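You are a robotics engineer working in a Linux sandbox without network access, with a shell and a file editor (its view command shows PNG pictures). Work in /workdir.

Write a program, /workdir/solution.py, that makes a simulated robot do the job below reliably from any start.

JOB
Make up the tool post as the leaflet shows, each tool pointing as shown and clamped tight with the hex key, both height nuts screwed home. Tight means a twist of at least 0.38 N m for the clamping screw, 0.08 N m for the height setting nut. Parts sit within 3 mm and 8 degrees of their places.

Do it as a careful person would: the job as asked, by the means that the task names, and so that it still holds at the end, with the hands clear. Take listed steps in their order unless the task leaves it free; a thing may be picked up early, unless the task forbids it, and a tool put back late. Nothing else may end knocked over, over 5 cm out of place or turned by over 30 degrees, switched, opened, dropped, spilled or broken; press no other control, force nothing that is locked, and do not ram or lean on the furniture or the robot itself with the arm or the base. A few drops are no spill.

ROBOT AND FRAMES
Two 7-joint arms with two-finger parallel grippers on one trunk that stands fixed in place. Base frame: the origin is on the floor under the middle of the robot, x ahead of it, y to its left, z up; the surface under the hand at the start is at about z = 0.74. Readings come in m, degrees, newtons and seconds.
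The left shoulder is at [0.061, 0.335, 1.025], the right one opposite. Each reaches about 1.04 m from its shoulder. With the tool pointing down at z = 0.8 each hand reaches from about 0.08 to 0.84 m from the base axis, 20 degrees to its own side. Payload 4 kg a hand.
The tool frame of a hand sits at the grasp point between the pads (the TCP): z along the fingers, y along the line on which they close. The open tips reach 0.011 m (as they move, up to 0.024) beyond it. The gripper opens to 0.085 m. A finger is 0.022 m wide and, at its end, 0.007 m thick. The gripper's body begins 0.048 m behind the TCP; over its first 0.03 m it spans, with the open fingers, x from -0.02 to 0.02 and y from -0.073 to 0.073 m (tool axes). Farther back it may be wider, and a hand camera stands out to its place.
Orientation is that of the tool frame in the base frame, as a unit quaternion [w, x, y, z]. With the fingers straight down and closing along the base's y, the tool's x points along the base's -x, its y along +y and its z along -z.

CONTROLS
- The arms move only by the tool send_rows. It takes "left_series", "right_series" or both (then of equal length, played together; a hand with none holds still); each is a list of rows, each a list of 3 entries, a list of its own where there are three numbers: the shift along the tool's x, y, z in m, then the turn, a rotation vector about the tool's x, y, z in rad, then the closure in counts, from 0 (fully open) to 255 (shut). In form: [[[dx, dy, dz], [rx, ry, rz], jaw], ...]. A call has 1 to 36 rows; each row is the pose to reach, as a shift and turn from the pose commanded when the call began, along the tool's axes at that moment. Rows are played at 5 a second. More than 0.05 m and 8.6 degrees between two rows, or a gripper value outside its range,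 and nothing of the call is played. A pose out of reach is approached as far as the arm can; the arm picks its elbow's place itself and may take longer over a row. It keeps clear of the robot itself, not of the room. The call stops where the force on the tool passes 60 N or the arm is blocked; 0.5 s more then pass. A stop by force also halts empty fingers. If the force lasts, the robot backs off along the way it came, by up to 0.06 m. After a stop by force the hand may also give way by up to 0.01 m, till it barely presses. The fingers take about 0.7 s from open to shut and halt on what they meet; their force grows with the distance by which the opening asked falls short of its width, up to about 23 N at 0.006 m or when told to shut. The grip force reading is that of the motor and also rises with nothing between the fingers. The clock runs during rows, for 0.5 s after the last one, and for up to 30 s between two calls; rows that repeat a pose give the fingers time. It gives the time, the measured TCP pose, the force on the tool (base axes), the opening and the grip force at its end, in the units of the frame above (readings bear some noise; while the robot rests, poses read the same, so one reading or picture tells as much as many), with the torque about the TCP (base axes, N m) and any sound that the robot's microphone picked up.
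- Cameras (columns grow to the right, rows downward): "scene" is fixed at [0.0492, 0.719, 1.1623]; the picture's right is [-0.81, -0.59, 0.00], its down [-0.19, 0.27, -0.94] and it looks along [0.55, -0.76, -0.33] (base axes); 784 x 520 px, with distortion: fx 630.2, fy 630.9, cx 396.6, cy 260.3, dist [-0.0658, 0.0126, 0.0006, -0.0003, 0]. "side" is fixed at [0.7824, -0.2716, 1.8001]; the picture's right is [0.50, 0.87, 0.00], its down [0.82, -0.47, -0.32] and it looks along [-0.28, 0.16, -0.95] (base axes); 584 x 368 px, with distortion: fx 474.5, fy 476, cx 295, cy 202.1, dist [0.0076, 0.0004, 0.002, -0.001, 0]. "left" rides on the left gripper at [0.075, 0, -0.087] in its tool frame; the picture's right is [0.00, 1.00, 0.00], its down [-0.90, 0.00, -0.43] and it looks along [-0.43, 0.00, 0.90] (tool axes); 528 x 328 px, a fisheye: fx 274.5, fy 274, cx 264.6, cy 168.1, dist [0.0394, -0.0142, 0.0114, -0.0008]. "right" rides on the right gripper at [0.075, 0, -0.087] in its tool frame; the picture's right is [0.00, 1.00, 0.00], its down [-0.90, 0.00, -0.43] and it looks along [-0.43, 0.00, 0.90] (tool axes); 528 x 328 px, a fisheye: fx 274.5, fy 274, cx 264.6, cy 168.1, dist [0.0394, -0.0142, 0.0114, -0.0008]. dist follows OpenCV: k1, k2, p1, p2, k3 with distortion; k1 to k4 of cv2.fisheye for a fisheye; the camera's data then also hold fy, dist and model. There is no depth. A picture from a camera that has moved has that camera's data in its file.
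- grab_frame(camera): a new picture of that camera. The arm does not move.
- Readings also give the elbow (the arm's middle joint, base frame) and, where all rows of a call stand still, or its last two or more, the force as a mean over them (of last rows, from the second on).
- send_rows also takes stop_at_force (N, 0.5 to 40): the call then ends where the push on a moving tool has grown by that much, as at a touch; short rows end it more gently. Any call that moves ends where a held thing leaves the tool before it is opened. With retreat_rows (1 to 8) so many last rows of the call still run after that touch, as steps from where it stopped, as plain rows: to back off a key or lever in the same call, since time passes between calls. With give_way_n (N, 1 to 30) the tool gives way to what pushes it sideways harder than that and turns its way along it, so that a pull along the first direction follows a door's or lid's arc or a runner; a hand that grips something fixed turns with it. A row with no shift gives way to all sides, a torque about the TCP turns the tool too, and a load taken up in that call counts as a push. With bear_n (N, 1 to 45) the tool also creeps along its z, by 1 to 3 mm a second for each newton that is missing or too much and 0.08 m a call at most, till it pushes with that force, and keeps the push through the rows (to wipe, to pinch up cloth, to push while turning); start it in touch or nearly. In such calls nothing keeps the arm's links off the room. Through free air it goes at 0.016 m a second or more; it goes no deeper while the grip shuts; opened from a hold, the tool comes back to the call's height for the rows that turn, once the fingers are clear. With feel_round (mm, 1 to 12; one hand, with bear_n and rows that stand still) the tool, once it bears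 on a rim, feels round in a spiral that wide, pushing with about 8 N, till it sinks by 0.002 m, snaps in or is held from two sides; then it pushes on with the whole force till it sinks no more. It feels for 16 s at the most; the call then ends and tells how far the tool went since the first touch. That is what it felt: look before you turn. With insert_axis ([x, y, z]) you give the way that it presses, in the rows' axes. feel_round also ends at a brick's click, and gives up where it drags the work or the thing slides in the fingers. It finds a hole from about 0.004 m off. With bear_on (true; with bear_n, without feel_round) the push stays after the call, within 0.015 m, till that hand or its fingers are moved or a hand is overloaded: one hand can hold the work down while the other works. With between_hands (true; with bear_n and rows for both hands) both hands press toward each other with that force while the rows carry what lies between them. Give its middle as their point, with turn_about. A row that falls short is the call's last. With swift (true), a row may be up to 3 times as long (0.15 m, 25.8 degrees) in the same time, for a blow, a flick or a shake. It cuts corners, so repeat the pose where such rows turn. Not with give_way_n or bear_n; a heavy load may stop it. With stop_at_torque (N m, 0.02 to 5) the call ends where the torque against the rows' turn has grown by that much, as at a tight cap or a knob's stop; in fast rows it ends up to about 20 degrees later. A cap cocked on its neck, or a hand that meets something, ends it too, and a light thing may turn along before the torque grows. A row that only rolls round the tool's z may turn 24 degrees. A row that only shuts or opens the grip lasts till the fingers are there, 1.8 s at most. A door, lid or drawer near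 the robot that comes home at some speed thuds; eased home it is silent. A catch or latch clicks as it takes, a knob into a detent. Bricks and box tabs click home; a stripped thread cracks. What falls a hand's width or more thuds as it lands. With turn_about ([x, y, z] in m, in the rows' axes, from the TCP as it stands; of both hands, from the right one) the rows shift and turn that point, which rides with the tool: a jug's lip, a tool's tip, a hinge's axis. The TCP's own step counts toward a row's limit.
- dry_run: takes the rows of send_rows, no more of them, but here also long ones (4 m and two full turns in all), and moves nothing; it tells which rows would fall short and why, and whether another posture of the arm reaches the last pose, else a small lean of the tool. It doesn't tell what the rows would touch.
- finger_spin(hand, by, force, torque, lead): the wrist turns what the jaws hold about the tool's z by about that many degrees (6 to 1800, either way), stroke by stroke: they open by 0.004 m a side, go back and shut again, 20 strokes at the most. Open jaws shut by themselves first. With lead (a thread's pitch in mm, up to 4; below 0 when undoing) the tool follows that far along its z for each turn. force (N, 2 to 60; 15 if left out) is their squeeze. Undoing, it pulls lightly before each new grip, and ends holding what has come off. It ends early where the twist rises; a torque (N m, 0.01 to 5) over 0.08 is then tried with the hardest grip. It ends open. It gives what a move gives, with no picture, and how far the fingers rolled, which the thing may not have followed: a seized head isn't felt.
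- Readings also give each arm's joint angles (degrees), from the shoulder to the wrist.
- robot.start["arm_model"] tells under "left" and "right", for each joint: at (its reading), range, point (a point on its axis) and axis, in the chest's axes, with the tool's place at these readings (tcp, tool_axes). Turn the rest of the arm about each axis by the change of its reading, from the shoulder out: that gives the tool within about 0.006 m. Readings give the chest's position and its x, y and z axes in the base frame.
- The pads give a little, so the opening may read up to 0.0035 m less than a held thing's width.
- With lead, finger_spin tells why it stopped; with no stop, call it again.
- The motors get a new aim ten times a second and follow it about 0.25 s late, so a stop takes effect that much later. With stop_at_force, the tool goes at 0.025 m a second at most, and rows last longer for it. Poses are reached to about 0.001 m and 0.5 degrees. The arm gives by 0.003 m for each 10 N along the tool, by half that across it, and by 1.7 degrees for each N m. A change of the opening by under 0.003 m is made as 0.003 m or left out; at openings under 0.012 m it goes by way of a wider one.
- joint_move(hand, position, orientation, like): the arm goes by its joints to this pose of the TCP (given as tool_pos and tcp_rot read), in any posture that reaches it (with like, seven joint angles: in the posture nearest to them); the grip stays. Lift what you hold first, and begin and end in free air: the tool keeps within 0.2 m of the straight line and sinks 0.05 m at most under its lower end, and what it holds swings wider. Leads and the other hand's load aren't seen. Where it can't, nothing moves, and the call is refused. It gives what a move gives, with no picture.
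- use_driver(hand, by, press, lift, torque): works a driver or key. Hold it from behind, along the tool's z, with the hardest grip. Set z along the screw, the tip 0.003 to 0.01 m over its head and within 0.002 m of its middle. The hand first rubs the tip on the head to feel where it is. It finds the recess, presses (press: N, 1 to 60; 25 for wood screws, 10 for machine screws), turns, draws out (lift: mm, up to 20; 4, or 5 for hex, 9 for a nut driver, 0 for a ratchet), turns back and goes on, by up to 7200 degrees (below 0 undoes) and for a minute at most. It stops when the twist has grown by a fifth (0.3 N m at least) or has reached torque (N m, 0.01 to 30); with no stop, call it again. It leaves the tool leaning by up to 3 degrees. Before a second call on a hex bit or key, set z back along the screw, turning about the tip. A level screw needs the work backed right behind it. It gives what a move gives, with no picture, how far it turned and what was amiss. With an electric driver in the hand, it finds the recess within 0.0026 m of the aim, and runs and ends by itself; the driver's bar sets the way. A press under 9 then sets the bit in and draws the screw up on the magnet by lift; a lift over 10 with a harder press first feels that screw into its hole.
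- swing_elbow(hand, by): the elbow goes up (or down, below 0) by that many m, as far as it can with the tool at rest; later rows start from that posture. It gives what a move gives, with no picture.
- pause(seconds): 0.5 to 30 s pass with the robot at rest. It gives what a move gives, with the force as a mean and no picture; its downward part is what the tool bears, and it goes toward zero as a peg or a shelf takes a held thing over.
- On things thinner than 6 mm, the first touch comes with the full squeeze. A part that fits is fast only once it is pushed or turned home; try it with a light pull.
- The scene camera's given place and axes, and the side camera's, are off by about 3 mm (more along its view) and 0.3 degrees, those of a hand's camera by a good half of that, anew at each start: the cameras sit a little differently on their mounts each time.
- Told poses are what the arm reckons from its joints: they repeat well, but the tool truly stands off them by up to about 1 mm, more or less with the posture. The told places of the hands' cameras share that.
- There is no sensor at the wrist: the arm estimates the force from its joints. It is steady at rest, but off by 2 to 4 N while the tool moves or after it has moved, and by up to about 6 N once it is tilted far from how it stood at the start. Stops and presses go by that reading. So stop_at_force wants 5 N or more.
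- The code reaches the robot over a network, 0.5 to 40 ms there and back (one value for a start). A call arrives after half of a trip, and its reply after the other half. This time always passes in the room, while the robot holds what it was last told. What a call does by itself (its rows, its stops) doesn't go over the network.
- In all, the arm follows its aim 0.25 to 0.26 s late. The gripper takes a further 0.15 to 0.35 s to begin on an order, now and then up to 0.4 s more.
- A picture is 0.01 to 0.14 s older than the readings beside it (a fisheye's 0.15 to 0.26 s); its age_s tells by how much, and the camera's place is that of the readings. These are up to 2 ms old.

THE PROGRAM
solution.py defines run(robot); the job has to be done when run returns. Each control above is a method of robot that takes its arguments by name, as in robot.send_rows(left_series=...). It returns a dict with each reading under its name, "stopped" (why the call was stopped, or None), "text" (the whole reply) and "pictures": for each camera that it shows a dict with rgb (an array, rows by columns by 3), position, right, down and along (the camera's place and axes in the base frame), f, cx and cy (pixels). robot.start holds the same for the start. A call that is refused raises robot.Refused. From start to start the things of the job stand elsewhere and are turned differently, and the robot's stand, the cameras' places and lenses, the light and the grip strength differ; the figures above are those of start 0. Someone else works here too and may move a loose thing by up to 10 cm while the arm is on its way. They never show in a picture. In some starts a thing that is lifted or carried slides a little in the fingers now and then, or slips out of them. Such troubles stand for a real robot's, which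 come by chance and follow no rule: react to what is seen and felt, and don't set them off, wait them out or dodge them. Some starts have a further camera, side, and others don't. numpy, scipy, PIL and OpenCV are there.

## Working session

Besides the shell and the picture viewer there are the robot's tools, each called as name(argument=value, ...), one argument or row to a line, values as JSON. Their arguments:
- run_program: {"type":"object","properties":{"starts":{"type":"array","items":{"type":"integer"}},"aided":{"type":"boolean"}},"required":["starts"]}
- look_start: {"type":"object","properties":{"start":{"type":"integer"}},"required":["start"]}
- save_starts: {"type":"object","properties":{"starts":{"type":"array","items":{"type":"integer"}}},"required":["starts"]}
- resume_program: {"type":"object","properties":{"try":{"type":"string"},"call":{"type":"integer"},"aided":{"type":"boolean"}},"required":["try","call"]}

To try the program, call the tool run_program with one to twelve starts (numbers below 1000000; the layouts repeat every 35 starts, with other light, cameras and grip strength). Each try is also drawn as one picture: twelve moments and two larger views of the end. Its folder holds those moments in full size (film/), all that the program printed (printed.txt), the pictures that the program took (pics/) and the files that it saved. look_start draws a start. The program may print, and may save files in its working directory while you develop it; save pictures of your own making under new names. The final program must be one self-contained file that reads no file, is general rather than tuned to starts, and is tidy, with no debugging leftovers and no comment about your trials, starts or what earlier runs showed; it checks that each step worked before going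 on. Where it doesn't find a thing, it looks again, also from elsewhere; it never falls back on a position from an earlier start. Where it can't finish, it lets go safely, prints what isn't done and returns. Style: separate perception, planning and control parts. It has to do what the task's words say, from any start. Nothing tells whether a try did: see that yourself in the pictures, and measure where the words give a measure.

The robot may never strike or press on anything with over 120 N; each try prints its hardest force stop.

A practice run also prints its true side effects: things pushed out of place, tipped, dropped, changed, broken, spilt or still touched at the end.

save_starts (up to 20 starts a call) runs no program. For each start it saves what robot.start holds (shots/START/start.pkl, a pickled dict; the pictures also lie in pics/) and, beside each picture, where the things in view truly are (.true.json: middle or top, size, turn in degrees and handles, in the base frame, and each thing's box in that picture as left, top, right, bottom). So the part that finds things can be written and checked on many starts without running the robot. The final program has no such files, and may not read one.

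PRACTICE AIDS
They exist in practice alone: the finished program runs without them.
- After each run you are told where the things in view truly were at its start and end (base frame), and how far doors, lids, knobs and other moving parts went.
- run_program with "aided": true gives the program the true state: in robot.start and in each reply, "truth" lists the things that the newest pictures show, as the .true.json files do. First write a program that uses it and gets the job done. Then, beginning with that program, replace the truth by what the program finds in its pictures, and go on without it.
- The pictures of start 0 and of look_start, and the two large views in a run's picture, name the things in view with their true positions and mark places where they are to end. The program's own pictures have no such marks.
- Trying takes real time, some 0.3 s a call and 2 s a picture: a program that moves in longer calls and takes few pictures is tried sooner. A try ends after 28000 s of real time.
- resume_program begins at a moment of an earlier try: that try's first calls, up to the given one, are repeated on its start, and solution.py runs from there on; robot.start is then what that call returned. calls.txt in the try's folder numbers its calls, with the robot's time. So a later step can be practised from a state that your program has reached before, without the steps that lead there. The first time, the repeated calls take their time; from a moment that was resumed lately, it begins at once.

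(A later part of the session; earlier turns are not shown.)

```bash
cd /workdir && cat src/46_plan.py src/44_grasps.py src/42_terrain.py
```

```text
def labellings(kind, T):
    """The poses that stand for the same lie of a part; those of a turned part start with its y axis level."""
    if kind.tints is not SILVER:
        return T @ np.array(kind.twins)
    if kind.round or abs(T[2, 2]) < 0.8:
        T = T @ pose(rotation=rot(Z, heading(T[2, :3])))
    return T @ np.array([pose(rotation=rot(Z, a)) for a in range(0, 360, 30 if kind.round else 60)])


@functools.cache
def hands_apart(first, second):
    """Whether two hands can hold a part at once in these grasps, and each can come and go."""
    points = thin(np.vstack(hand_points(round(first.width / MM) + 14)), 0.006)
    shape = hand_shape(round(second.width / MM) + 14)
    return all(shape.depth(apply(pose(b * Z) @ inverse(second.T) @ first.T @ pose(-a * Z), points)).min() > 0.006
               for a, b in ((0, 0), (0.03, 0), (0, 0.03), (0.06, 0), (0, 0.06)))


def meeting(giver, first, taker, second, terrain):
    """The cost of a hand-over, and the pose above the bench at which the part goes most easily from one grasp to the other."""
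    if not hands_apart(first, second):
        return np.inf, None
    across = giver.sign * (second.T - first.T)[:3, 2]
    middle = (first.T + second.T)[:3, 3] / 2
    angles = np.array(list(itertools.product(range(0, 360, 15), (0, -20, 20), (0, -25, 25))))
    rotations = Rotation.from_euler('yxz', angles, degrees=True).as_matrix() @ frame(Y, X) @ frame(across, [3, 5, 7]).T
    poses = np.array([pose([terrain.front + 0.11, 0, terrain.bench + 0.22] - R @ middle, R) for R in rotations])
    costs = (angles[:, 1:] ** 2).sum(1) / 2000
    for arm, grasp in ((giver, first), (taker, second)):
        tools = poses @ grasp.T
        costs = costs + arm.reach.strain(tools) + arm.reach.strain(tools @ pose(-0.06 * Z))
        costs[(tools[:, 2, 2] > 0.05) | (arm.sign * tools[:, 1, 2] > -0.3)] = np.inf
    hands = np.vstack([apply(grasp.T, hand_points(round(grasp.width / MM) + 14)[1]) for grasp in (first, second)])
    return next(((costs[k], poses[k]) for k in np.argsort(costs)[:40] if terrain.gap(apply(poses[k], hands), 12) > 0.025),
                (np.inf, None))


class Goal:
    """Poses at any of which a part is wanted, and the grasps that may bring it there, with their leads.

    It comes by way of a place shifted by `via`, and with the given arm, if any.
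    """

    def __init__(self, places, leads, via=0.025 * Z, arm=None):
        self.places, self.leads, self.via, self.arm = places, leads, via, arm


def fitting_leads(kind):
    return {grasp: grasp.lead for grasp in GRASPS[kind] if grasp.lead is not None}


def resting_leads(kind):
    return dict.fromkeys(GRASPS[kind], np.eye(4))


Step = collections.namedtuple('Step', 'action arm grasp T')


class Planner:
    """The cheapest chain of picking, putting down and handing over that takes a part to its goal.

    The graph's nodes are holds (an arm and a grasp) and stands (the part's pose now, its places, and its rests). Its
    edges start with hopeful costs, and are checked for room only once a shortest path runs over them.
    """

    PUT, PASS = 5.0, 6.0

    def __init__(self, arms, terrain, part, goal, rests):
        self.terrain, self.kind, self.goal, self.failures = terrain, part.kind, goal, part.failures
        self.holds = [(arm, grasp) for arm in arms for grasp in GRASPS[part.kind]]
        self.stands = [part.T, *goal.places, *rests]
        self.first_spot = 1 + len(goal.places)
        self.twins = np.array([labellings(part.kind, T) for T in self.stands])
        self.twins[1:self.first_spot] = np.array(goal.places)[:, None]
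        self.strains = np.array([self._strains(arm, grasp) for arm, grasp in self.holds])
        holder = next((arm for arm in arms if arm.held is part), None)
        self.source = self.holds.index((holder, holder.grasp)) if holder else len(self.holds)
        self.checked = {}

    def _tools(self, grasp, stand):
        lead = self.goal.leads.get(grasp, np.eye(4)) if 0 < stand < self.first_spot else np.eye(4)
        return self.twins[stand] @ lead @ grasp.T

    def _strains(self, arm, grasp):
        tools = self.twins @ grasp.T
        tools[1:self.first_spot] = [self._tools(grasp, stand) for stand in range(1, self.first_spot)]
        possible = (tools[..., 2, 2] < -0.1) & (abs(tools[..., 2, 1]) < 0.55)
        possible &= self.twins[..., 2, 2] > (0.85 if grasp.hanging else -2)
        possible[1:self.first_spot, 1:] = False
        possible[1:self.first_spot] &= grasp in self.goal.leads and self.goal.arm in (None, arm)
        possible[self.first_spot:] &= tools[self.first_spot:, :, 2, 2] < -0.45
        before = tools.copy()
        before[..., :3, 3] += 0.035 * Z
        before[1:self.first_spot, :, :3, 3] += self.goal.via - 0.035 * Z
        strains = np.full(possible.shape, np.inf)
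        strains[possible] = (np.maximum(arm.reach.strain(tools[possible]), arm.reach.strain(before[possible]))
                             + 2 * abs(tools[possible][:, 2, 1]))
        return strains

    def _check_stand(self, hold, stand):
        grasp, tools, best = self.holds[hold][1], self._tools(self.holds[hold][1], stand), (np.inf, None)
        for twin in np.argsort(self.strains[hold, stand]):
            if self.strains[hold, stand, twin] < best[0]:
                cost = self.strains[hold, stand, twin] + self.terrain.crowding(
                    tools[twin], grasp.width, grasp.width + SLACK, graze=np.inf if stand else 9.0)
                best = min(best, (cost, self.twins[stand, twin]), key=lambda item: item[0])
        return best

    def _may_pass(self, first, second):
        return (first[0] is not second[0] and np.linalg.norm(first[1].point - second[1].point) > 0.04
                and first[1].T[:3, 2] @ second[1].T[:3, 2] < 0.6 and self.kind in (TOOLS, KEYS))

    def solve(self):
        """The cost and the steps; an infinite cost and no steps if there is no way."""
        n, m = len(self.holds), len(self.stands)
        tolls, extras = np.full((2, n + m, n + m), np.inf)
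        tolls[n:, :n] = [0.01 + grasp.cost + 3 * self.failures[grasp] for _, grasp in self.holds]
        tolls[n + 1:n + self.first_spot] = np.inf
        tolls[:n, n + 1:] = np.where(np.arange(1, m) < self.first_spot, 0.01, self.PUT)
        tolls[:n, :n] = [[self.PASS + b[1].cost if self._may_pass(a, b) else np.inf for b in self.holds] for a in self.holds]
        extras[:n, n:], extras[n:, :n], extras[:n, :n] = self.strains.min(2), self.strains.min(2).T, 0
        for hold, stand in np.argwhere(np.isfinite(extras[:n, n:n + self.first_spot])):
            self._check(hold, n + stand, extras)
        for _ in range(1500):
            costs, before = csgraph.dijkstra(csgraph.csgraph_from_dense(tolls + extras, null_value=np.inf),
                                             indices=self.source, return_predecessors=True)
            path = [n + 1 + costs[n + 1:n + self.first_spot].argmin()]
            if np.isinf(costs[path[0]]):
                break
            while path[0] != self.source:
                path.insert(0, before[path[0]])
            edges = list(zip(path, path[1:]))
            if not sum(self._check(*sorted(edge), extras) for edge in edges):
                return costs[path[-1]], [self._step(*edge) for edge in edges]
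        return np.inf, []

    def any_pick(self):
        """The easiest way to pick the part up, wherever that may lead; None if there is none."""
        picks = [(*self._check_stand(hold, 0), arm, grasp) for hold, (arm, grasp) in enumerate(self.holds)]
        cost, T, arm, grasp = min(picks, key=lambda pick: pick[0] + pick[3].cost + 3 * self.failures[pick[3]])
        return Step('pick', arm, grasp, T) if np.isfinite(cost) else None

    def _check(self, hold, other, extras):
        """Find the true cost of an edge; tells whether that was still to do."""
        if (hold, other) in self.checked:
            return False
        n = len(self.holds)
        cost, self.checked[hold, other] = (self._check_stand(hold, other - n) if other >= n else
                                           meeting(*self.holds[hold], *self.holds[other], self.terrain))
        extras[hold, other] = extras[other, hold] = cost
        return True

    def _step(self, source, target):
        n = len(self.holds)
        action = 'pick' if source >= n else 'pass' if target < n else 'place' if target < n + self.first_spot else 'put'
        return Step(action, *self.holds[target if target < n else source], self.checked[tuple(sorted((source, target)))])


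def push_ways(part, terrain, skin, floor):
    """The ways in which a part can be slid, well behind the bench's front edge: each shift, and the room that it gains."""
    core = np.maximum(skin - 0.0015 * unit(skin - part.middle), floor * Z - X - Y)
    if part.kind in (TOOLS, KEYS) and not terrain.covered(core).all():
        core = core[~terrain.covered(core)]
    room = cv2.distanceTransform((terrain.top < floor + 0.003).astype(np.uint8), cv2.DIST_L2, 5).clip(0, 30)
    brink = min(terrain.front + 0.03, skin[:, 0].min())
    for way in map(level, range(0, 360, 15)):
        ends = list(itertools.takewhile(
            lambda d: terrain.gap(core + d * way, 0) > -0.002 and (skin + d * way)[:, 0].min() > brink,
            np.arange(0.004, 0.05, 0.004)))[2:]
        rooms = [terrain.read(room, skin + d * way) for d in ends]
        gains = [r.min() + r.mean() + 50 * d for r, d in zip(rooms, ends)]
        if ends:
            yield (ends[np.argmax(gains)] + 0.004) * way, max(gains)


def plan_push(arms, part, terrain, whole):
    """A short push with the shut fingers that gives a hemmed-in part the most room; None if there is none.

    The terrain is given without the part and with it. Gives the arm, where it starts, the shift, and whether the fingers
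    have to drag the part by its top, for want of room beside it.
    """
    skin = apply(part.T, part.shape.skin)
    floor = max(skin[:, 2].min(), np.percentile(terrain.read(terrain.top, skin), 25))
    crown = skin[skin[:, 2] > skin[:, 2].max() - MM].mean(0)
    tips = hand_points(0)[0]
    tips = tips[tips[:, 2] > (tip_reach(0) - 8) * MM]
    best = (np.inf, None)
    for shift, gain in push_ways(part, terrain, skin, floor):
        way, across = unit(shift), unit(np.cross(Z, shift))
        back = (skin[abs((skin - part.middle) @ across) < 0.008] @ way).min()
        for yaw, lean in itertools.product(range(0, 360, 90), [0 * X, *(0.45 * level(a) for a in range(0, 360, 45))]):
            R = spin(lean) @ rot(Z, heading(way) + yaw) @ DOWN
            points = tips @ R.T
            beside = pose((back - 0.004 - (points @ way).max()) * way + (floor + 0.002 - points[:, 2].min()) * Z
                          + (part.middle - points.mean(0)) @ across * across, R)
            upon = pose(crown + 0.002 * Z - points[points[:, 2] < points[:, 2].min() + MM].mean(0), R)
            for arm, (start, drag) in itertools.product(arms, ((beside, False), (upon, True))):
                path = [shifted(start, t * shift) for t in np.linspace(0, 1, 5)]
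                cost = (arm.reach.strain([shifted(start, 0.035 * Z), *path]).max() + np.linalg.norm(lean) + 4 * drag
                        - gain / 4)
                if cost < best[0]:
                    cost += (terrain if drag else whole).crowding(start, 0.0) + max(terrain.crowding(T, 0.0) for T in path)
                    best = min(best, (cost, (arm, start, shift, drag)), key=lambda item: item[0])
    return best[1]


class Grasp:
    """A way to hold a part: the tool's pose in the part's frame, the opening, and how poor a hold it is.

    The point of the part lies `aside` from the middle of the pads and `depth` behind their tips. A grasp that can bring
    the part to its place has a `lead`: the shift from that place at which the fingers must let go. In a `hanging` grasp
    the part swings unless it is upright.
    """

    def __init__(self, point, closing, approach, width, aside, depth, cost, lead, hanging=False):
        R = frame(approach, closing)
        self.point, self.width, self.cost, self.hanging = np.array(point) * MM, width * MM, cost, hanging
        self.T = pose(self.point - MM * (aside * R[:, 0] + (tip_reach(width) - depth) * R[:, 2]), R)
        self.shallow = depth < 3.5 and lead is None
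        self.lead = None if lead is None else pose(np.array(lead) * MM)


def pinches(point, closing, approach, width, pads, cost=0.0, lead=None, hanging=False):
    """Grasps at one point, with the hand either way round. Each of the pads is (pitch, aside, depth)."""
    return [Grasp(point, sign * closing, rot(closing, pitch) @ approach, width, sign * aside, depth,
                  cost + (pitch / 70) ** 2 + 0.4 * max(0.0, 5.5 - depth), lead, hanging)
            for pitch, aside, depth in pads for sign in BOTH]


def either_way(*pads):
    return [(sign * pitch, sign * aside, depth) for pitch, aside, depth in pads for sign in BOTH]


GRASPS = {
    PLUNGERS: [*pinches((-5, 0, 8), Y, -Z, 15.8, [(0, -6, 6.3)], lead=(-12, 0, 0)),
               *pinches((0, 0, 11), Y, -Z, 15.8, [(0, 0, 8), (20, 0, 5.5)]),
               *pinches((2.5, 0, 12.3), Y, -Z, 15.8, [(45, 0, 3.5)]),
               *pinches((0, 0, 13), Y, -Z, 15.8, [(0, 0, 2)], 1.0),
               *pinches((7, 0, 8), Y, -X, 15.8, [(0, 0, 10), (0, 0, 2), *either_way((25, 3, 6))]),
               *pinches((0, 0, 11), X, -Z, 19.8, [(0, 0, 8), (25, 0, 5)])],
    SPINDLES: [*pinches((0, 0, 41), Y, -Z, 13.9, [(0, 0, 6), (20, -3, 6)], lead=(0, 0, 2)),
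               *pinches((0, 0, 38.5), Y, -Z, 13.9, [(67, -6.5, 5), (82, -6, 8)], lead=(0, 0, 4)),
               *pinches((0, 0, 30), Y, -Z, 21.4, [(37, 4, 6), (52, 4, 6)], 2.0, lead=(0, 0, 4)),
               *pinches((0, 0, 14), Y, Z, 13.9, [(0, 0, 6), (-60, -4, 3.8), (-98, 0, 6)], 1.0),
               *pinches((0, 0, 22), rot(Y, -8) @ Z, rot(Y, -8) @ -X, 44, [(0, 0, 7), (0, 5, 7), (0, -5, 7)], 1.5)],
    HOLDERS: [*[grasp for yaw, cost in ((0, 0.0), (45, 0.7), (90, 0.7), (135, 0.7)) for grasp in pinches(
                  (STUD_X, 0, 49), level(yaw), -Z, 7.3, [(0, 0, 6.5), *either_way((18, 0, 6))], cost, (0, 0, 8), True)],
              *[grasp for s in BOTH for grasp in (
                  *pinches((0, s * 27, 26), X, -Z, 35, [(0, 0, 14), (-s * 45, 0, 12)], 2.0),
                  *pinches((0, s * 30, 19), X, -s * Y, 35, [(0, 0, 14)], 2.0),
                  *[g for t in BOTH for g in pinches((t * 7, s * 27, 19), Z, -t * X, 37.5, [(0, 0, 12), (s * t * 45, 0, 12)], 2.0)])]],
    TOOLS: [*[grasp for x, lead in ((29, 25), (-34, -36)) for z, depth in ((7, 5.5), (9, 4.5))
              for grasp in pinches((x, 0, z), Y, -Z, 11.8, [(0, 0, depth)], lead=(lead, 0, 1.3))],
            *[grasp for roll in (0, 90, 180, 270) for x in (-42, -3, 38) for grasp in pinches(
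                np.array([x, 0, 6]) + rot(X, roll) @ Z, rot(X, roll) @ Y, rot(X, roll) @ -Z, 11.9,
                [(0, 0, 5.5), *either_way((25, 7, 4.2))], abs(x) / 60)]],
    SCREWS: [*pinches((0, 0, 26), Y, -Z, 13, [(0, 0, 5), (25, -7, 3.5)], lead=(0, 0, 0)),
             *pinches((0, 0, 24), Y, -Z, 13, [(37, 7, 3.9), (52, 6, 3.6), (67, 3, 3.7), (82, -1, 5.5)], lead=(0, 0, 1)),
             *pinches((0, 0, 8), Y, Z, 7.5, [(0, 0, 5), (-50, -8, 2.5), (-98, -2, 3.2)], 1.0),
             *pinches((0, 0, 14), rot(Y, -8) @ Z, rot(Y, -8) @ -X, 28.3, [(0, 0, 4.2)], 1.5),
             *pinches((0, 0, 14), rot(Y, -8) @ Z, rot(Y, -8) @ -X, 28.3, either_way((0, 9, 4)), 2.5)],
    NUTS: [*pinches((0, 0, 26), Y, -Z, 21.8, [(0, 0, 7)], lead=(0, 0, 0)),
           *pinches((0, 0, 25), Y, -Z, 21.8, [(20, 2, 6), (38, 4, 7), (53, 4, 7), (68, 3, 7), (98, 0, 8)]),
           *pinches((0, 0, 2), Y, Z, 29.5, [(0, 0, 8), (-40, -3, 7)], 1.0),
           *pinches((0, 0, 15.5), Z, -X, 31, [(0, 0, 8)], 1.5)],
    KEYS: [Grasp((0, 0, 91.7), -Y, X, 6, 0, 15, 0.0, (0, 0, 0)),
           *[grasp for s in BOTH for z, cost in ((32, 0.0), (18, 0.7), (46, 0.7)) for grasp in (
               *pinches((0, 0, z), X, s * Y, 6.9, [(0, 0, 6), *either_way((25, 3, 5))], cost),
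               *pinches((0, 0, z), X, s * Y, 6.9, [(0, 0, 2)], cost),
               *[g for roll in (-30, 30) for g in pinches((0, 0, z), level(roll), s * level(90 + roll), 6, [(0, 0, 3.3)], cost)])],
           *[grasp for z in (10, 36) for roll in (-30, 0, 30, 150, 180, 210) for grasp in pinches(
               (0, 0, z), level(90 + roll), level(roll), 6 if roll % 180 == 0 else 6.9, [(0, 0, 5)], 1.0)]]}

# The ways in which a part may be put down between two grasps.
RESTS = {PLUNGERS: [np.eye(3), rot(Y, -90)], SPINDLES: [np.eye(3), rot(Y, -82)], TOOLS: [np.eye(3)], SCREWS: [rot(Y, -82)],
         HOLDERS: [np.eye(3), rot(X, 90), rot(X, -90), rot(Y, 90), rot(Y, -90)], NUTS: [np.eye(3), rot(Y, -98)]}

# The free room that each needs about its middle for that.
FOOTPRINTS = {PLUNGERS: 0.025, SPINDLES: 0.032, TOOLS: 0.058, SCREWS: 0.03, HOLDERS: 0.052, NUTS: 0.03, KEYS: 0.06}


SLACK = 0.007    # by how much the fingers open beyond a part's width, at the least


@functools.cache
def hand_points(width):
    """Points on the fingers and on the rest of the hand, in the tool frame, at an opening in whole millimetres."""
    shape = hand_shape(width)
    fingers = np.vstack([np.vstack([s.skin(0.0025), s.edges(0.001)[0]]) for s in shape.solids[:4]])
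    return fingers, shape.skin[shape.skin[:, 2] < (tip_reach(width) - 33) * MM]


class Terrain:
    """How high things stand over each spot of the bench, plain and widened by some margins."""

    ORIGIN, SIZE, MARGINS = np.array([0.15, -0.75]), (1000, 1500), (0, 1, 3, 6, 12)

    def __init__(self, bodies, bench, front):
        self.bench, self.front = bench, front
        self.top = np.full(self.SIZE, bench, np.float32)
        for body in bodies:
            for solid in body.shape.solids:
                self._raise(solid, body.T)
        self.wide = {m: cv2.dilate(self.top, cv2.getStructuringElement(cv2.MORPH_ELLIPSE, (2 * m + 1,) * 2))
                     for m in self.MARGINS}

    def _raise(self, solid, T):
        cells = (apply(T, solid.corners)[:, :2] - self.ORIGIN) / MM
        (x0, y0), (x1, y1) = np.clip([cells.min(0), cells.max(0) + 2], 0, self.SIZE).astype(int)
        planes = solid.planes @ inverse(T)
        slope = np.where(abs(planes[:, 2]) < 1e-4, 1e-4, planes[:, 2])
        spots = np.stack(np.meshgrid(np.arange(x0, x1), np.arange(y0, y1), indexing='ij'), -1) * MM + self.ORIGIN
        heights = -(spots @ planes[:, :2].T + planes[:, 3]) / slope
        top, bottom = heights[..., slope > 0].min(-1), heights[..., slope < 0].max(-1)
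        self.top[x0:x1, y0:y1] = np.maximum(self.top[x0:x1, y0:y1], np.where(top > bottom, top, 0))

    def read(self, layer, points):
        i, j = np.round((points[..., :2] - self.ORIGIN) / MM).astype(int).reshape(-1, 2).T
        return layer.take(i * self.SIZE[1] + j, mode='clip')

    def gap(self, points, margin):
        """How far the lowest of the points is above the things within so many millimetres of it."""
        return (points[..., 2].ravel() - self.read(self.wide[margin], points)).min()

    def crowding(self, T, *widths, graze=np.inf):
        """0 if the hand stands free at these openings, more as things come near, infinite if it would run into them.

        `graze` is the cost of the finger tips coming down on something a little too early.
        """
        fingers, hand = (apply(T, np.vstack(p)) for p in zip(*[hand_points(round(w / MM)) for w in widths]))
        if self.gap(fingers, 1) < -0.001 or self.gap(hand, 3) < 0.003:
            return np.inf
        if self.gap(fingers, 1) < 0.0006:
            return graze
        return (2.0 * (self.gap(fingers, 3) < 0.0006) + 0.5 * (self.gap(fingers, 6) < 0.0006)
                + 2.0 * (self.gap(hand, 6) < 0.005) + 0.5 * (self.gap(hand, 12) < 0.01))

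    def covered(self, points):
        """Which of the points lie well under something."""
        return points[:, 2] < self.read(self.top, points) - 0.015

    def way_out(self, points, towards):
        """The level shift towards a spot that draws the points out from under something; none if they lie open."""
        covered = self.covered(points)
        way = unit((towards - points[covered].mean(0)) * [1, 1, 0]) if covered.any() else 0 * X
        return next((d * way for d in np.arange(0.005, 0.09, 0.005) if not self.covered(points + (d - 0.004) * way).any()), 0 * X)

    def free_spots(self, low, high, radius, count):
        """Level spots well apart, on the bench or on a board, with at least so much room about them."""
        (x0, y0), (x1, y1) = np.clip((np.array([low[:2], high[:2]]) - self.ORIGIN) / MM, 0, self.SIZE).astype(int)
        top, spots = self.top[x0:x1, y0:y1], []
        room = np.max([cv2.distanceTransform(np.pad(abs(top - self.bench - floor * MM) < MM, 1).astype(np.uint8),
                                             cv2.DIST_L2, 5)[1:-1, 1:-1] for floor in (0, BOARD_TOP)], 0) * MM
        while len(spots) < count and room.max() > radius:
            i, j = np.unravel_index(room.argmax(), room.shape)
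            spots.append(np.r_[self.ORIGIN + np.array([x0 + i, y0 + j]) * MM, top[i, j]])
            cv2.circle(room, (int(j), int(i)), 90, 0, -1)
        return spots


def load_of(arm, width=None):
    """Points on the hand, also at a new opening, and on what it holds, in the tool frame."""
    hands = [points for w in {arm.width, width or 0.0} for points in hand_points(round(w / MM))]
    return np.vstack([thin(np.vstack(hands), 0.008), apply(arm.grip, arm.held.shape.skin) if arm.held else np.zeros((0, 3))])


def plan_route(arm, goal, terrain, width=None):
    """Legs that take the hand and its load up, over and down to the goal; None if there is no such way."""
    load = load_of(arm, width)
    far = np.linalg.norm((goal - arm.T)[:2, 3]) > 0.06 or np.abs(goal - arm.T)[:3, :3].max() > 0.5
    home = pose([terrain.front + 0.05 if arm.held else 0.42, arm.sign * 0.24, 1.0], rot(Z, arm.sign * 150) @ DOWN)

    def above(T, lowest):
        T = shifted(T, max(0.0, lowest - apply(T, load)[:, 2].min()) * Z)
        for _ in range(8):
            if arm.reach.slack(T) < 0.009:
                T = shifted(T, 0.003 * unit((arm.reach.shoulder - T[:3, 3]) * [1, 1, 0]))
        return T

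    for detour, height in itertools.product((False, True), (0.08, 0.11, 0.14, 0.18) if far else (0, 0.04, 0.08, 0.11, 0.14)):
        stops = [above(arm.T, terrain.bench + height), *[home] * detour, above(goal, terrain.bench + height)]
        roll, clear = arm.roll, True
        for a, b in zip(stops, stops[1:]):
            poses, rolls = arm.reach.line(a, b, roll, 0.015, 8)
            roll = rolls[-1]
            bends = arm.reach.posture(poses)[1]
            clear = (clear and arm.reach.slack(poses).min() > 0.004 and bends.max() < 117 and bends.min() > min(24, bends[0] - 2)
                     and terrain.gap(np.array([apply(T, load) for T in [a, *poses]]), 12) > 0.012)
        if clear:
            return [*stops, goal]
    return None
```

```bash
cd /workdir && cat src/60_arm.py src/86_shove.py; (./f.sh 7; time python3 t61.py; python3 t62.py | tail -20)
```

```text
# ======================================================================================================
# Control
# ======================================================================================================

SHUT = 255


class Trouble(Exception):
    """A step did not go as planned; it may be tried again after a new look."""


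class Missing(Trouble):
    """A part is not where it was last seen, or has left the fingers."""

    def __init__(self, part):
        super().__init__(f'a {part.kind.name} is not where it should be')
        self.part = part


def jaw_for(width):
    return int(np.clip(round((0.0853 - width) / 0.000335), 0, SHUT))


class Arm:
    """One arm with its gripper and camera. Every move starts from the measured pose."""

    def __init__(self, robot, side, readings):
        self.robot, self.side, self.readings = robot, side, readings
        self.sign = 1 if side == 'left' else -1
        self.reach = Reach(robot.start['arm_model'][side], np.array(robot.start['chest position']))
        self.stand = pose([0.42, self.sign * 0.52, 1.05], rot(Z, self.sign * 130) @ DOWN)    # out of the other's way
        self.mount = np.eye(4)
        self.jaw = jaw_for(self.width)
        self.held = None          # the part in the fingers
        self.grasp = None         # the way it is held
        self.grip = None          # its pose in the tool frame
        self.first_grip = None    # that pose as the fingers shut, or after the last slide

    def reading(self, name):
        return self.readings[f'{self.side}_{name}']

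    @property
    def T(self):
        w, x, y, z = self.reading('tcp_rot')
        return pose(self.reading('tool_pos'), Rotation.from_quat([x, y, z, w]).as_matrix())

    @property
    def width(self):
        return self.reading('width')

    @property
    def force(self):
        return np.array(self.reading('force'))

    @property
    def roll(self):
        return self.reach.roll_sign * self.reading('joint angles')[6]

    def distance(self, T):
        return np.linalg.norm((self.T - T)[:3, 3])

    def carrying(self, T):
        """The pose of the tool that puts the held part at T."""
        return T @ inverse(self.grip)

    def call(self, control, **arguments):
        try:
            reply = getattr(self.robot, control)(**arguments)
        except self.robot.Refused as refusal:
            raise Trouble(f'{control} was refused: {refusal}') from None
        self.readings.update(reply)
        if self.held:
            self.held.T = self.T @ self.grip
            if self.width < 0.4 * self.grasp.width or 'left the tool' in (reply['stopped'] or ''):
                part, self.held = self.held, None
                raise Missing(part)
        return reply

    def rows(self, poses):
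        back = inverse(self.T)
        return [[(back @ T)[:3, 3].tolist(), rotvec((back @ T)[:3, :3]).tolist(), self.jaw] for T in poses]

    def play(self, poses, **options):
        """Run through the poses; tells why the arm was stopped, if it was."""
        for first in range(0, len(poses), 36):
            if first and self.distance(poses[first - 1]) > 0.004:
                return 'the arm fell short'
            stopped = self.call('send_rows', **{f'{self.side}_series': self.rows(poses[first:first + 36])}, **options)['stopped']
            if stopped:
                return stopped
        return None

    def glide(self, goal, step=0.045, turn=7.5, rest=0, **options):
        return self.play(self.reach.line(self.T, goal, self.roll, step, turn)[0] + [goal] * rest, **options)

    def move(self, shift, step=0.01, **options):
        return self.glide(shifted(self.T, shift), step, **options)

    def push(self, goal, force, step=0.004):
        """Move on to a pose until something firm resists; gives the distance that is left."""
        left = np.inf
        for _ in range(4):
            stopped = self.glide(goal, step, 2, stop_at_force=force)
            before, left = left, self.distance(goal)
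            if not stopped and left < 0.0015 or left > before - MM:
                break
        return left

    def travel(self, goal, terrain, width=None):
        """Go to a pose by a free way and come to rest there; once up, the fingers take the given opening."""
        if self.reading('joint angles')[5] < 0:
            self.untangle()
        route = plan_route(self, goal, terrain, width)
        if route is None:
            raise Trouble('there is no free way for the hand')
        for stop in route:
            if (np.abs(stop - self.T).max() > 0.002 or stop is goal) and self.glide(stop, rest=2 * (stop is goal)):
                raise Trouble('the hand met something on its way')
            if width is not None:
                self.jaw = jaw_for(width)
        if width is not None and abs(self.width - width) > 0.002:
            self.set_jaw(self.jaw)
        if self.distance(goal) > 0.004 or np.abs(self.T - goal)[:3, :3].max() > 0.04:
            self.untangle()
            raise Trouble('the hand did not get to its place')

    def untangle(self):
        """Raise the hand while the wrist rolls back from its end; then go aside by the joints, in the usual posture."""
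        for _ in range(5):
            if self.T[2, 3] < BENCH + 0.24:
                self.play([shifted(self.T, k * np.array([-0.004, 0, 0.015])) @ pose(rotation=rot(Z, -7 * k * np.sign(self.roll)))
                           for k in range(1, 5)])
        x, y, z, w = Rotation.from_matrix(self.stand[:3, :3]).as_quat().tolist()
        self.call('joint_move', hand=self.side, position=self.stand[:3, 3].tolist(), orientation=[w, x, y, z],
                  like=[-20, 20, 0, 90, 0, 70, 0])

    def set_jaw(self, jaw):
        self.jaw = jaw
        self.call('send_rows', **{f'{self.side}_series': [[[0, 0, 0], [0, 0, 0], jaw]]})

    def take(self, part, grasp):
        """Shut the fingers on a part; tells whether they have met something of its width."""
        self.set_jaw(SHUT)
        if -0.0035 < self.width - grasp.width < 0.0028:
            self.held, self.grasp = part, grasp
            self.grip = self.first_grip = inverse(self.T) @ part.T
        return self.held is part

    def release(self, slack=SLACK):
        self.held = None
        self.set_jaw(jaw_for(self.width + slack))

    def twirl(self, degrees, **options):
        """Turn what is between the fingers, stroke by stroke; tells why that stopped, if it did."""
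        self.held = None
        stopped = self.call('finger_spin', hand=self.side, by=degrees, **options)['stopped']
        self.jaw = jaw_for(self.width)
        return stopped

    def view(self, picture):
        view = View(picture, self.mount, [Body(finger_screen(round(self.width / MM)), self.T)])
        view.arm, view.tool = self, self.T
        return view

    def look(self):
        return self.view(self.robot.grab_frame(camera=self.side)['pictures'][self.side])


GIVE = 0.012    # by how much the arm lags behind while it slides the block


class Mover(Tightener):
    """Drawing the block within reach of an upright hand, and putting it back."""

    rest_home = None

    def shove(self, body, face, distance, width, tilt, depth=0.0):
        """Slide a body along the x axis of `face` with two fingers, which bear on it at that pose `depth` above their tips."""
        way = np.sign(distance)
        bearing = pose(np.array([-11 * way, 0, tip_reach(width / MM)]) * MM - depth * Z)
        touch = face @ pose(rotation=rot(Y, -tilt) @ DOWN) @ inverse(bearing)
        back, terrain = -way * 0.008 * face[:3, 0], self.terrain([body])
        choices = [(arm, shifted(touch @ pose(rotation=rot(Z, turn)), back)) for arm in self.arms for turn in (0, 180)]
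        arm, start = min(choices, key=lambda choice: min(terrain.crowding(choice[1], width), 20) + sum(
            choice[0].reach.strain(shifted(choice[1], shift)) for shift in (0.03 * Z, distance * face[:3, 0])))
        self.go(arm, shifted(start, 0.03 * Z), width)
        if arm.push(start, 10, step=0.01) > 0.003:
            arm.move(0.03 * Z)
            raise Trouble(f'something is in the way of the hand by the {body.shape.name}')
        arm.glide(shifted(start, distance * face[:3, 0] - back), step=0.004, rest=5)
        note('shoved', arm.force, (arm.T - start)[:3, 3] / MM, distance / MM)
        moved = (arm.T - start)[:3, 3] @ face[:3, 0] - way * 0.008
        arm.move(2 * back + 0.004 * Z, step=0.005)
        arm.move(0.04 * Z)
        return arm, shifted(body.T, moved * face[:3, 0])

    def shove_block(self, distance):
        world = self.world
        face = world.block.T @ pose(np.array([41.9, 0, BLOCK_TOP] if distance < 0 else [-41.9, 0, 52]) * MM)
        arm, T = self.shove(world.block, face, distance + math.copysign(GIVE, distance), 0.05, 22, 0.022 * (distance < 0))
        world.move_block(T)
        self.find_block_again(T[:3, 3])

    def shove_rest(self, distance):
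        """Slide the key's rest, with the key on it, square to its long sides."""
        world, rest = self.world, self.world.rest
        across = rest.T @ pose(rotation=rot(Z, 90 * np.sign(rest.T[0, 1])))
        arm, T = self.shove(rest, across @ pose([-0.035 * np.sign(distance), 0, 0.003]), distance, 0.05, 0)
        for part in self.loose():
            if overlap(part, rest) > -0.003:
                part.T = T @ inverse(rest.T) @ part.T
        if world.key_home is not None:
            world.key_home = T @ inverse(rest.T) @ world.key_home
        rest.T = T
        refit(rest, self.close_views(arm, rest.middle, 2, 0.22), (4, 4, 0.1), (0, 0, 3), world.bodies([rest]), (9, 6, 3, 1.5))
        note('rest', (rest.T - T)[:3, 3] / MM, rest.match)

    def shortfall(self):
        """By how much the block stands too far off."""
        for pull in np.arange(0, 0.2, 0.003):
            shift = -pull * self.world.block.T[:3, 0]
            if all(any(self.can_drive(arm, seat, shift) for arm in self.arms) for seat in SCREW_SEATS):
                return pull
        raise Trouble('the block is out of reach')

    def draw_in(self):
        world = self.world
        for _ in range(4):
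            if not self.shortfall():
                return
            pull = max(self.shortfall() + 0.008, 0.012)
            zone = [Body(BLOCK, world.block.T @ pose(-d * X)) for d in np.arange(pull + 0.015, -0.03, -0.02)]
            push = self.rest_shift(zone[0])
            if push:
                zone += [Body(REST, shifted(world.rest.T, d * X)) for d in (-push - 0.01, 0.03)]
            for part in self.loose():
                if part.kind is not KEYS and not outside(apply(part.T, part.shape.skin), zone, 0.01).all():
                    self.lay_aside(part, zone)
            if push:
                self.rest_home = world.rest.T if self.rest_home is None else self.rest_home
                self.shove_rest(-push)
            self.shove_block(-pull)
        raise Trouble('the block did not come within reach')

    def rest_shift(self, block):
        """How far the key's rest has to give way to the block."""
        rest = self.world.rest
        if rest is None:
            return 0.0
        corners = apply(inverse(block.T) @ rest.T, REST.skin)
        reach = corners[abs(corners[:, 1]) < 0.09, 0].max(initial=-1) + 0.06
        room = apply(rest.T, REST.corners)[:, 0].min() - self.world.front + 0.015
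        return min(reach + 0.005, room) if reach > 0.008 else 0.0

    def push_back(self):
        world = self.world
        for _ in range(3):
            distance = (inverse(world.block.T) @ world.home)[0, 3]
            if distance < 0.02:
                break
            self.shove_block(distance)
        if self.rest_home is not None and np.linalg.norm((self.rest_home - world.rest.T)[:3, 3]) > 0.02:
            self.shove_rest(np.linalg.norm((self.rest_home - world.rest.T)[:3, 3]))
3113 solution.py
[0.67 0.03 0.74] [array([0.66, 0.28, 0.76]), array([ 0.66, -0.21,  0.76]), array([0.51, 0.04, 0.75])]
holder [0. 0. 0.] False ['0.0/2', '0.3/2', '0.3/2', '0.6/2']
holder [ 0. 90.  0.] False ['22.0/8', '15.0/6', '16.1/6', '15.2/6']
holder [  0. -90.   0.] False ['15.1/6', '22.1/8', '15.8/6', '15.2/6']
holder [90.  0.  0.] False ['7.6/4', '7.6/4', '8.2/4', '14.8/6']
holder [ 0. 16.  0.] True ['1.5/2', '1.2/2', '1.0/2', '0.8/2']
holder [  0. -16.   0.] True ['0.8/2', '0.9/2', '5.8/4', '0.8/2']
holder [9. 0. 0.] True ['0.3/2', '0.2/2', '0.2/2', '0.9/2']
holder [-9.  0.  0.] True ['0.4/2', '0.4/2', '1.2/2', '0.1/2']
holder [-90.   0.   0.] False ['8.0/4', '14.8/6', '8.1/4', '7.6/4']
tool [0. 0. 0.] False ['1.9/2', '1.1/2', '1.6/2', '3.3/2']
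tool [0. 7. 0.] True ['6.7/4', '1.4/2', '6.7/4', '0.9/2']
tool [ 0. -7.  0.] True ['2.0/2', '1.5/2', '6.8/4', '14.9/4']
tool [ 0. 15.  0.] True ['6.7/4', '14.9/4', '20.0/6', '3.1/2']
tool [90.  0.  0.] False ['8.2/3', '8.2/3', '8.4/3', '8.1/3']
tool [180.   0.   0.] False ['8.8/3', '8.0/3', '13.4/5', '7.6/3']
tool [-90.   0.   0.] False ['13.7/5', '8.0/3', '8.8/3', '8.0/3']
nut [0. 0. 0.] False ['5.1/4', '0.7/2', '5.1/4', '0.9/2']
nut [  0. 180.   0.] False ['12.0/6', '12.4/6', '12.1/6', '12.3/6']
nut [ 0. 98.  0.] False ['5.8/4', '6.7/4', '5.4/4', '11.6/6']
nut [ 0. 20.  0.] True ['5.3/4', '0.9/2', '0.0/2', '0.3/2']
nut [ 0. 75.  0.] True ['6.7/4', '6.0/4', '5.6/4', '5.6/4']
nut [  0. 115.   0.] True ['6.1/4', '13.3/6', '12.4/6', '6.3/4']
spindle [0. 0. 0.] False ['0.1/2', '0.1/2', '0.1/2', '0.1/2']
spindle [ 0. 82.  0.] False ['1.6/2', '1.9/2', '1.3/2', '1.9/2']
spindle [  0. 180.   0.] False ['9.0/4', '8.9/4', '9.4/4', '9.0/4']
spindle [ 0. 15.  0.] True ['0.2/2', '0.1/2', '0.1/2', '0.1/2']
spindle [ 0. 65.  0.] True ['1.2/2', '1.2/2', '0.7/2', '0.8/2']
spindle [  0. 100.   0.] True ['9.1/4', '7.9/4', '8.2/4', '8.1/4']
plunger [0. 0. 0.] False ['8.2/4', '3.9/2', '8.1/4', '3.9/2']
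plunger [ 0. 90.  0.] False ['9.3/4', '9.5/4', '9.3/4', '9.3/4']
plunger [ 0. 30.  0.] True ['8.1/4', '8.6/4', '8.3/4', '4.0/2']
plunger [30.  0.  0.] True ['8.5/4', '8.3/4', '8.4/4', '8.1/4']
screw [0. 0. 0.] False ['0.2/2', '0.2/2', '0.9/2', '0.2/2']
screw [  0. 180.   0.] False ['9.4/4', '9.4/4', '9.4/4', '9.4/4']
screw [ 0. 82.  0.] False ['1.4/2', '2.3/2', '4.6/2', '0.9/2']
screw [ 0. 60.  0.] True ['1.8/2', '0.9/2', '1.0/2', '1.6/2']
screw [  0. 105.   0.] True ['inf/0', '9.7/4', '9.8/4', '9.8/4']
[-81.  21.  18.] [0.65 0.44 0.74]
   inf  0.3
   9.8 pick l g10 tilt8 | pass r g0 tilt36 @[ 0.61 -0.    0.93] | place r g0 tilt0 0.3
   15.2 pick l g10 tilt8 | pass r g0 tilt36 @[ 0.61 -0.    0.93] | pass l g38 tilt46 @[ 0.49 -0.    0.96] | place l g38 tilt0 0.3
[ 88. -20.  20.] [ 0.7  -0.38  0.74]
   inf  0.2
   inf  0.3
   inf  0.3
[-88. -20. -20.] [ 0.52 -0.38  0.74]
   inf  0.3
   inf  0.3
   inf  0.3
[ 0. 72.  0.] [0.65 0.44 0.74]
   inf  0.3
   18.9 pick l g0 tilt18 | pass r g37 tilt26 @[0.62 0.   0.96] | put r g37 tilt0 @[0.52 0.11 0.76] | pick l g38 tilt0 | pass r g0 tilt46 @[ 0.49 -0.    0.96] | place r g0 tilt0 0.3
   7.0 pick l g0 tilt18 | pass r g37 tilt26 @[0.62 0.   0.96] | place r g37 tilt0 0.3
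[ 0. 86.  0.] [ 0.52 -0.07  0.74]
   inf  0.3
   0.9 pick r g0 tilt4 | place r g0 tilt0 0.3
   6.3 pick r g0 tilt4 | pass l g38 tilt46 @[ 0.49 -0.    0.96] | place l g38 tilt0 0.3
real	1m26.810s
user	1m22.517s
sys	0m2.708s
```

```bash
cd /workdir && cat t62.py; python3 t62.py; cat t34.py; sed -n 1,140p src/30_parts.py
```

```text
exec(open('/workdir/t34.py').read())
job=restore(None,'047_start18/c0833'); w=job.world
part=nearest(w,KEYS,np.array([0.585,0.211])); seat=SCREW_SEATS[2]
def go():
  for goal in [Goal(job.key_poses(seat, 0.005), fitting_leads(KEYS), 0.015 * Z, arm) for arm in job.arms]+[Goal([w.key_home], resting_leads(KEYS))]:
    t=time.time(); c,s=Planner(job.arms, job.terrain([part]), part, goal, job.rests_for(part)).solve(); print('  ',round(c,1),desc(s),round(time.time()-t,1))
go()
rng=np.random.default_rng(1)
for st in KEYS.stances:
    spots=job.free_spots(part); spot=spots[rng.integers(min(6,len(spots)))]
    part.T=shifted(resting(KEY,rot(Z,rng.uniform(0,360))@st.rotation,0),spot); print(np.degrees(rotvec(st.rotation)).round(),spot); go()
   inf  0.8
   12.3 pick l g10 tilt9 | pass r g0 tilt36 @[ 0.61 -0.    0.93] | place r g0 tilt0 1.0
   17.6 pick l g10 tilt9 | pass r g0 tilt36 @[ 0.61 -0.    0.93] | pass l g38 tilt46 @[ 0.49 -0.    0.96] | place l g38 tilt0 0.8
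[90.  0.  0.] [ 0.52 -0.07  0.74]
   inf  0.3
   8.2 pick l g44 tilt0 | pass r g0 tilt46 @[ 0.49 -0.    0.96] | place r g0 tilt0 0.3
   1.5 pick r g43 tilt0 | place r g43 tilt0 0.3
[-90.   0.   0.] [ 0.61 -0.38  0.74]
   inf  0.3
   13.6 pick r g8 tilt0 | put r g8 tilt0 @[0.55 0.11 0.76] | pick l g2 tilt0 | pass r g0 tilt65 @[ 0.62 -0.    0.96] | place r g0 tilt0 0.3
   14.0 pick r g8 tilt0 | pass l g0 tilt26 @[0.5  0.01 0.94] | pass r g37 tilt26 @[0.62 0.   0.96] | place r g37 tilt0 0.3
[80.  0.  0.] [ 0.7  -0.38  0.74]
   inf  0.3
   12.5 pick r g38 tilt10 | put r g38 tilt0 @[0.52 0.11 0.76] | pick l g38 tilt0 | pass r g0 tilt46 @[ 0.49 -0.    0.96] | place r g0 tilt0 0.3
   0.5 pick r g38 tilt10 | place r g38 tilt0 0.4
[100.   0.   0.] [0.74 0.43 0.74]
   inf  0.3
   7.1 pick l g42 tilt15 | pass r g0 tilt45 @[0.5  0.01 0.98] | place r g0 tilt0 0.5
   0.6 pick l g38 tilt10 | place l g38 tilt0 0.4
[-80.   0.   0.] [ 0.52 -0.38  0.74]
   inf  0.4
   12.2 pick r g2 tilt10 | put r g2 tilt0 @[0.55 0.11 0.76] | pick l g2 tilt0 | pass r g0 tilt65 @[ 0.62 -0.    0.96] | place r g0 tilt0 0.4
   12.5 pick r g1 tilt10 | pass l g0 tilt45 @[0.49 0.   0.96] | pass r g37 tilt26 @[0.62 0.   0.96] | place r g37 tilt0 0.5
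[-100.   -0.   -0.] [ 0.7  -0.38  0.74]
   inf  0.4
   12.2 pick r g2 tilt10 | put r g2 tilt0 @[0.55 0.11 0.76] | pick l g2 tilt0 | pass r g0 tilt65 @[ 0.62 -0.    0.96] | place r g0 tilt0 0.3
   12.3 pick r g1 tilt10 | pass l g0 tilt45 @[0.49 0.   0.96] | pass r g37 tilt26 @[0.62 0.   0.96] | place r g37 tilt0 0.3
[ 81.  21. -18.] [0.65 0.44 0.74]
   inf  0.3
   9.7 pick l g47 tilt8 | pass r g0 tilt30 @[ 0.5  -0.03  0.95] | place r g0 tilt0 0.4
   3.1 pick l g67 tilt26 | place l g67 tilt0 0.3
[-81.  21.  18.] [0.65 0.44 0.74]
   inf  0.3
   9.8 pick l g10 tilt8 | pass r g0 tilt36 @[ 0.61 -0.    0.93] | place r g0 tilt0 0.4
   15.2 pick l g10 tilt8 | pass r g0 tilt36 @[ 0.61 -0.    0.93] | pass l g38 tilt46 @[ 0.49 -0.    0.96] | place l g38 tilt0 0.3
[ 88. -20.  20.] [ 0.7  -0.38  0.74]
   inf  0.3
   inf  0.3
   inf  0.3
[-88. -20. -20.] [ 0.52 -0.38  0.74]
   inf  0.3
   inf  0.3
   inf  0.3
[ 0. 72.  0.] [0.65 0.44 0.74]
   inf  0.3
   18.9 pick l g0 tilt18 | pass r g37 tilt26 @[0.62 0.   0.96] | put r g37 tilt0 @[0.52 0.11 0.76] | pick l g38 tilt0 | pass r g0 tilt46 @[ 0.49 -0.    0.96] | place r g0 tilt0 0.3
   7.0 pick l g0 tilt18 | pass r g37 tilt26 @[0.62 0.   0.96] | place r g37 tilt0 0.3
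[ 0. 86.  0.] [ 0.52 -0.07  0.74]
   inf  0.3
   0.9 pick r g0 tilt4 | place r g0 tilt0 0.3
   6.3 pick r g0 tilt4 | pass l g38 tilt46 @[ 0.49 -0.    0.96] | place l g38 tilt0 0.3
exec(open('/workdir/t30.py').read())
def topmap(job, focus=None, half=0.12, name=None):
    t=job.terrain(); c=np.round((focus[:2]-t.ORIGIN)/MM).astype(int); h=int(half/MM)
    top=t.top[c[0]-h:c[0]+h,c[1]-h:c[1]+h][::-1,::-1]
    im=cv2.applyColorMap((np.sqrt(((top-BENCH)/0.09).clip(0,1))*255).astype(np.uint8),cv2.COLORMAP_VIRIDIS)
    return cv2.resize(im,(400,400),interpolation=cv2.INTER_NEAREST)
def why(job,part,goal):
    P=Planner(job.arms, job.terrain([part]), part, goal, job.rests_for(part))
    c,s=P.solve(); print(c,desc(s))
    for h,(arm,g) in enumerate(P.holds):
        if np.isfinite(P.strains[h,0].min()):
            k=P.strains[h,0].argmin(); T=P._tools(g,0)[k]; f,hd=(apply(T,p) for p in hand_points(round(g.width/MM))); f2,hd2=(apply(T,p) for p in hand_points(round(g.width/MM)+7))
            print(arm.side,h%len(GRASPS[part.kind]),g.point*1e3,round(P.strains[h,0,k],2),P._check_stand(h,0)[0],np.round(np.array([P.terrain.gap(f,1),P.terrain.gap(hd,3),P.terrain.gap(f2,1),P.terrain.gap(hd2,3)])*1e3,1))
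def allshots(run,lo=0,hi=99999): return [shot(run,int(f[-8:-4])) for f in sorted(glob.glob(f'runs/{run}/s*.pkl')) if lo<=int(f[-8:-4])<=hi]


# Tints: a range of brightness and a range of warmth.
DARK, COPPER, SILVER = ((-3, -0.15), (-0.4, 0.3)), ((-1, 0.5), (0.55, 2)), ((-0.6, 1.5), (-0.1, 0.35))
WOOD, GOLD = ((-0.3, 2), (0.3, 2)), ((-0.3, 2), (0.55, 3))
BUSY = 0.055


class Kind:
    """A sort of loose part: how many there are, how they look and lie, and the turns that leave them the same."""

    def __init__(self, shape, count, tints, heights, lies, twins=(np.eye(3),), round_=False):
        self.shape, self.name, self.count, self.tints, self.stances = shape, shape.name, count, tints, lies
        self.heights = heights
        self.twins = [turned(np.eye(4), rotation, shape.middle) for rotation in twins]
        self.round = round_
        self.seen = 0.32 if tints is SILVER else 0.42    # close pictures show at least this share of its edges

    def tinted(self, tints):
        """Whether these tints, one for each view, may be those of such a part."""
        (darkest, brightest), (coldest, warmest) = self.tints
        return len(tints) > 0 and in_range(np.median(tints, 0), ((darkest - 0.4, brightest + 0.1), (coldest - 0.1, warmest + 0.1)))


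def leaning(*slants, floors=(0, BOARD_TOP)):
    return [Stance(pitch, roll, floors=floors, leaning=True) for pitch, roll in slants]


PLUNGERS = Kind(PLUNGER, 2, COPPER, (15, 24), [Stance(period=180), Stance(90, period=90), *leaning((30, 0), (0, 30))],
                [rot(Z, a) @ rot(X, b) for a in (0, 180) for b in (0, 90, 180, 270)])
SPINDLES = Kind(SPINDLE, 2, SILVER, (18, 27, 42, 54),
                [Stance(period=60), Stance(82), Stance(180, period=1),
                 *leaning((15, 0), (65, 0), (100, 0))], [rot(Z, 60 * k) for k in range(6)])
HOLDERS = Kind(HOLDER, 2, DARK, (36, 45), [Stance(), Stance(90), Stance(-90), Stance(roll=90),
                                           *leaning((16, 0), (-16, 0), (0, 9), (0, -9), floors=(0, 5))])
TOOLS = Kind(TOOL, 2, DARK, (12, 21, 27), [Stance(floors=(0, BOARD_TOP, 16)), *leaning((7, 0), (-7, 0), (15, 0))])
SCREWS = Kind(SCREW, 4, SILVER, (9, 18, 27, 39), [Stance(period=1), Stance(180, period=1),
                                                  Stance(82), *leaning((60, 0), (105, 0))], round_=True)
NUTS = Kind(NUT, 2, SILVER, (21, 30, 39), [Stance(period=1), Stance(180, period=1), Stance(98),
                                           *leaning((20, 0), (75, 0), (115, 0))], round_=True)
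KEYS = Kind(KEY, 1, DARK, (6, 15, 21), [Stance(roll=roll, floors=(0, BOARD_TOP, 16)) for roll in (90, -90)]
            + leaning((0, 80), (0, 100), (0, -80), (0, -100), floors=(0, 8))
            + leaning((25, 82), (25, -82), (-25, 90), (-25, -90), (72, 0), floors=(0,)) + leaning((86, 0), floors=(8,)))
KINDS = (HOLDERS, TOOLS, KEYS, NUTS, SPINDLES, PLUNGERS, SCREWS)


class Part(Body):
    def __init__(self, kind, T):
        super().__init__(kind.shape, T)
        self.kind, self.match, self.evidence = kind, 0.0, 0.0
        self.seat = None    # where on the block it has been fitted
        self.views = []     # close views of it as it lies now
        self.failures = collections.Counter()    # of the grasps that were tried on it


def best_views(views, body, count, others=()):
    """The views that show most of a body."""
    points = apply(body.T, body.shape.middle + 0.5 * (body.shape.skin[::max(1, len(body.shape.skin) // 12)] - body.shape.middle))
    worth = []
    for view in views:
        seen = view.contains(view.project(points))
        seen[seen] = ~view.hidden(points[seen], others)
        worth.append(seen.mean() / np.linalg.norm(view.eye - body.middle) ** 2)
    return [views[k] for k in np.argsort(worth)[::-1][:count] if worth[k] > 0.3 * max(worth)]


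def refit(body, views, shift_mm, turn_degrees, others=(), reaches=(4, 2.5, 1.5), slack=0.3):
    """Fit a body to the views; gives the covariance. The cameras may give way by `slack` millimetres meanwhile."""
    moves = Freedom(pose(body.middle), shift_mm, turn_degrees)
    links = [Link(body, view, [moves], [Freedom(None, slack, slack / 10)], others) for view in views]
    spread = adjust(links, reaches)[:6, :6] if links else np.eye(6)
    body.match, body.evidence = agreement(body, views, others)
    for link in links:
        link.view.T = link.view_start
    return spread


def flat_pose(part, others, bench):
    """The pose near its own in which a part lies flat on the bench, on a board or in a socket; None if it leans."""
    up = part.T[2, :3]
    ups = [twin[:3, :3] @ stance.rotation[2] for stance in part.kind.stances if not stance.leaning for twin in part.kind.twins]
    if part.kind is TOOLS:
        ups += [Y, -Y]
    if part.kind.tints is SILVER:
        ups = [math.hypot(*u[:2]) * level(heading(up)) + u[2] * Z for u in ups]
    nearest = min(ups, key=lambda u: angle(u, up))
    T = turned(part.T, spin(swing(part.T[:3, :3] @ nearest, Z)), part.middle)
    floors = [SOCKET_FLOOR] if socketed(T, others) else [0, BOARD_TOP, 16]
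    drops = bench + MM * np.array(floors) - apply(T, part.shape.corners)[:, 2].min()
    drop = drops[np.argmin(abs(drops))]
    return shifted(T, drop * Z) if angle(nearest, up) < 7 and abs(drop) < 0.003 else None


def refine(part, views, others, bench):
    """Fit a part to close views, lying flat unless it looks clearly better otherwise."""
    free = Part(part.kind, part.T)
    refit(free, views, 2, 4, others, (6, 4, 2.5, 1.5))
    flats = [Part(part.kind, T) for T in (flat_pose(part, others, bench), flat_pose(free, others, bench)) if T is not None]
    for flat in flats:
        refit(flat, views, (2, 2, 0.1), (0.1, 0.1, 4), others, (5, 3, 1.5))
    doubt = 0.08 if borne(free, others, bench, 0.0015) else 0.4
    best = max([free, *flats], key=lambda p: p.match - doubt * (p is free))
    part.T, part.match = shifted(best.T, max(0.0, bench - apply(best.T, part.shape.corners)[:, 2].min()) * Z), best.match


def locate(part, views, others, bench):
    """Refine a part's pose, also from starts round about it, lest the fit cling to a shadow or to a wrong slant."""
    starts = [shifted(part.T, 0.006 * level(azimuth)) for azimuth in range(0, 360, 60)]
    refine(part, views, others, bench)
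    for _ in range(3):
        if part.match < (0.55 if part.kind.tints is SILVER else 0.65):
            starts += [turned(part.T, rot(axis, turn), part.middle) for axis in part.T[:3, :3].T for turn in (-20, 20)]
            starts += [shifted(part.T, 0.008 * sign * unit(part.middle - view.eye)) for view in views[:2] for sign in BOTH]
            starts += [part.T @ pose(rotation=rot(Z, turn)) for turn in (-70, -45, 45, 70) if part.kind is KEYS]
        rivals, starts = [Part(part.kind, T) for T in starts], []
        for rival in rivals:
            refine(rival, views, others, bench)
        best = max([part, *rivals], key=lambda fit: fit.match + 0.03 * (fit is part))
        if best is part:
            break
        part.T = best.T
        refine(part, views, others, bench)


def gauge_grip(part, tool, grasp, grip, views, others, shift_mm=(0.4, 0.7, 0.25), swing_degrees=0.5):
    """Fit a held part to pictures, from a guess of its pose in the tool frame.

    The shifts are level between the pads, across them, and down. The part's size in a picture may not set its distance.
    """
    fit = Part(part.kind, tool @ grip)
    moves = Freedom(pose(apply(fit.T, grasp.point), frame(downhill(tool), tool[:3, 1])), shift_mm, (0.5, swing_degrees, 0.7))
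    links = [Link(fit, view, [moves], [Freedom(pose(view.eye, frame(fit.middle - view.eye, tool[:3, 1])), (0, 0, 3), 0)],
                  others) for view in views]
    adjust(links, (5, 3, 2, 1.5))
    fit.match = agreement(fit, views, others)[0]
    for link in links:
        link.view.T = link.view_start
    return fit
```

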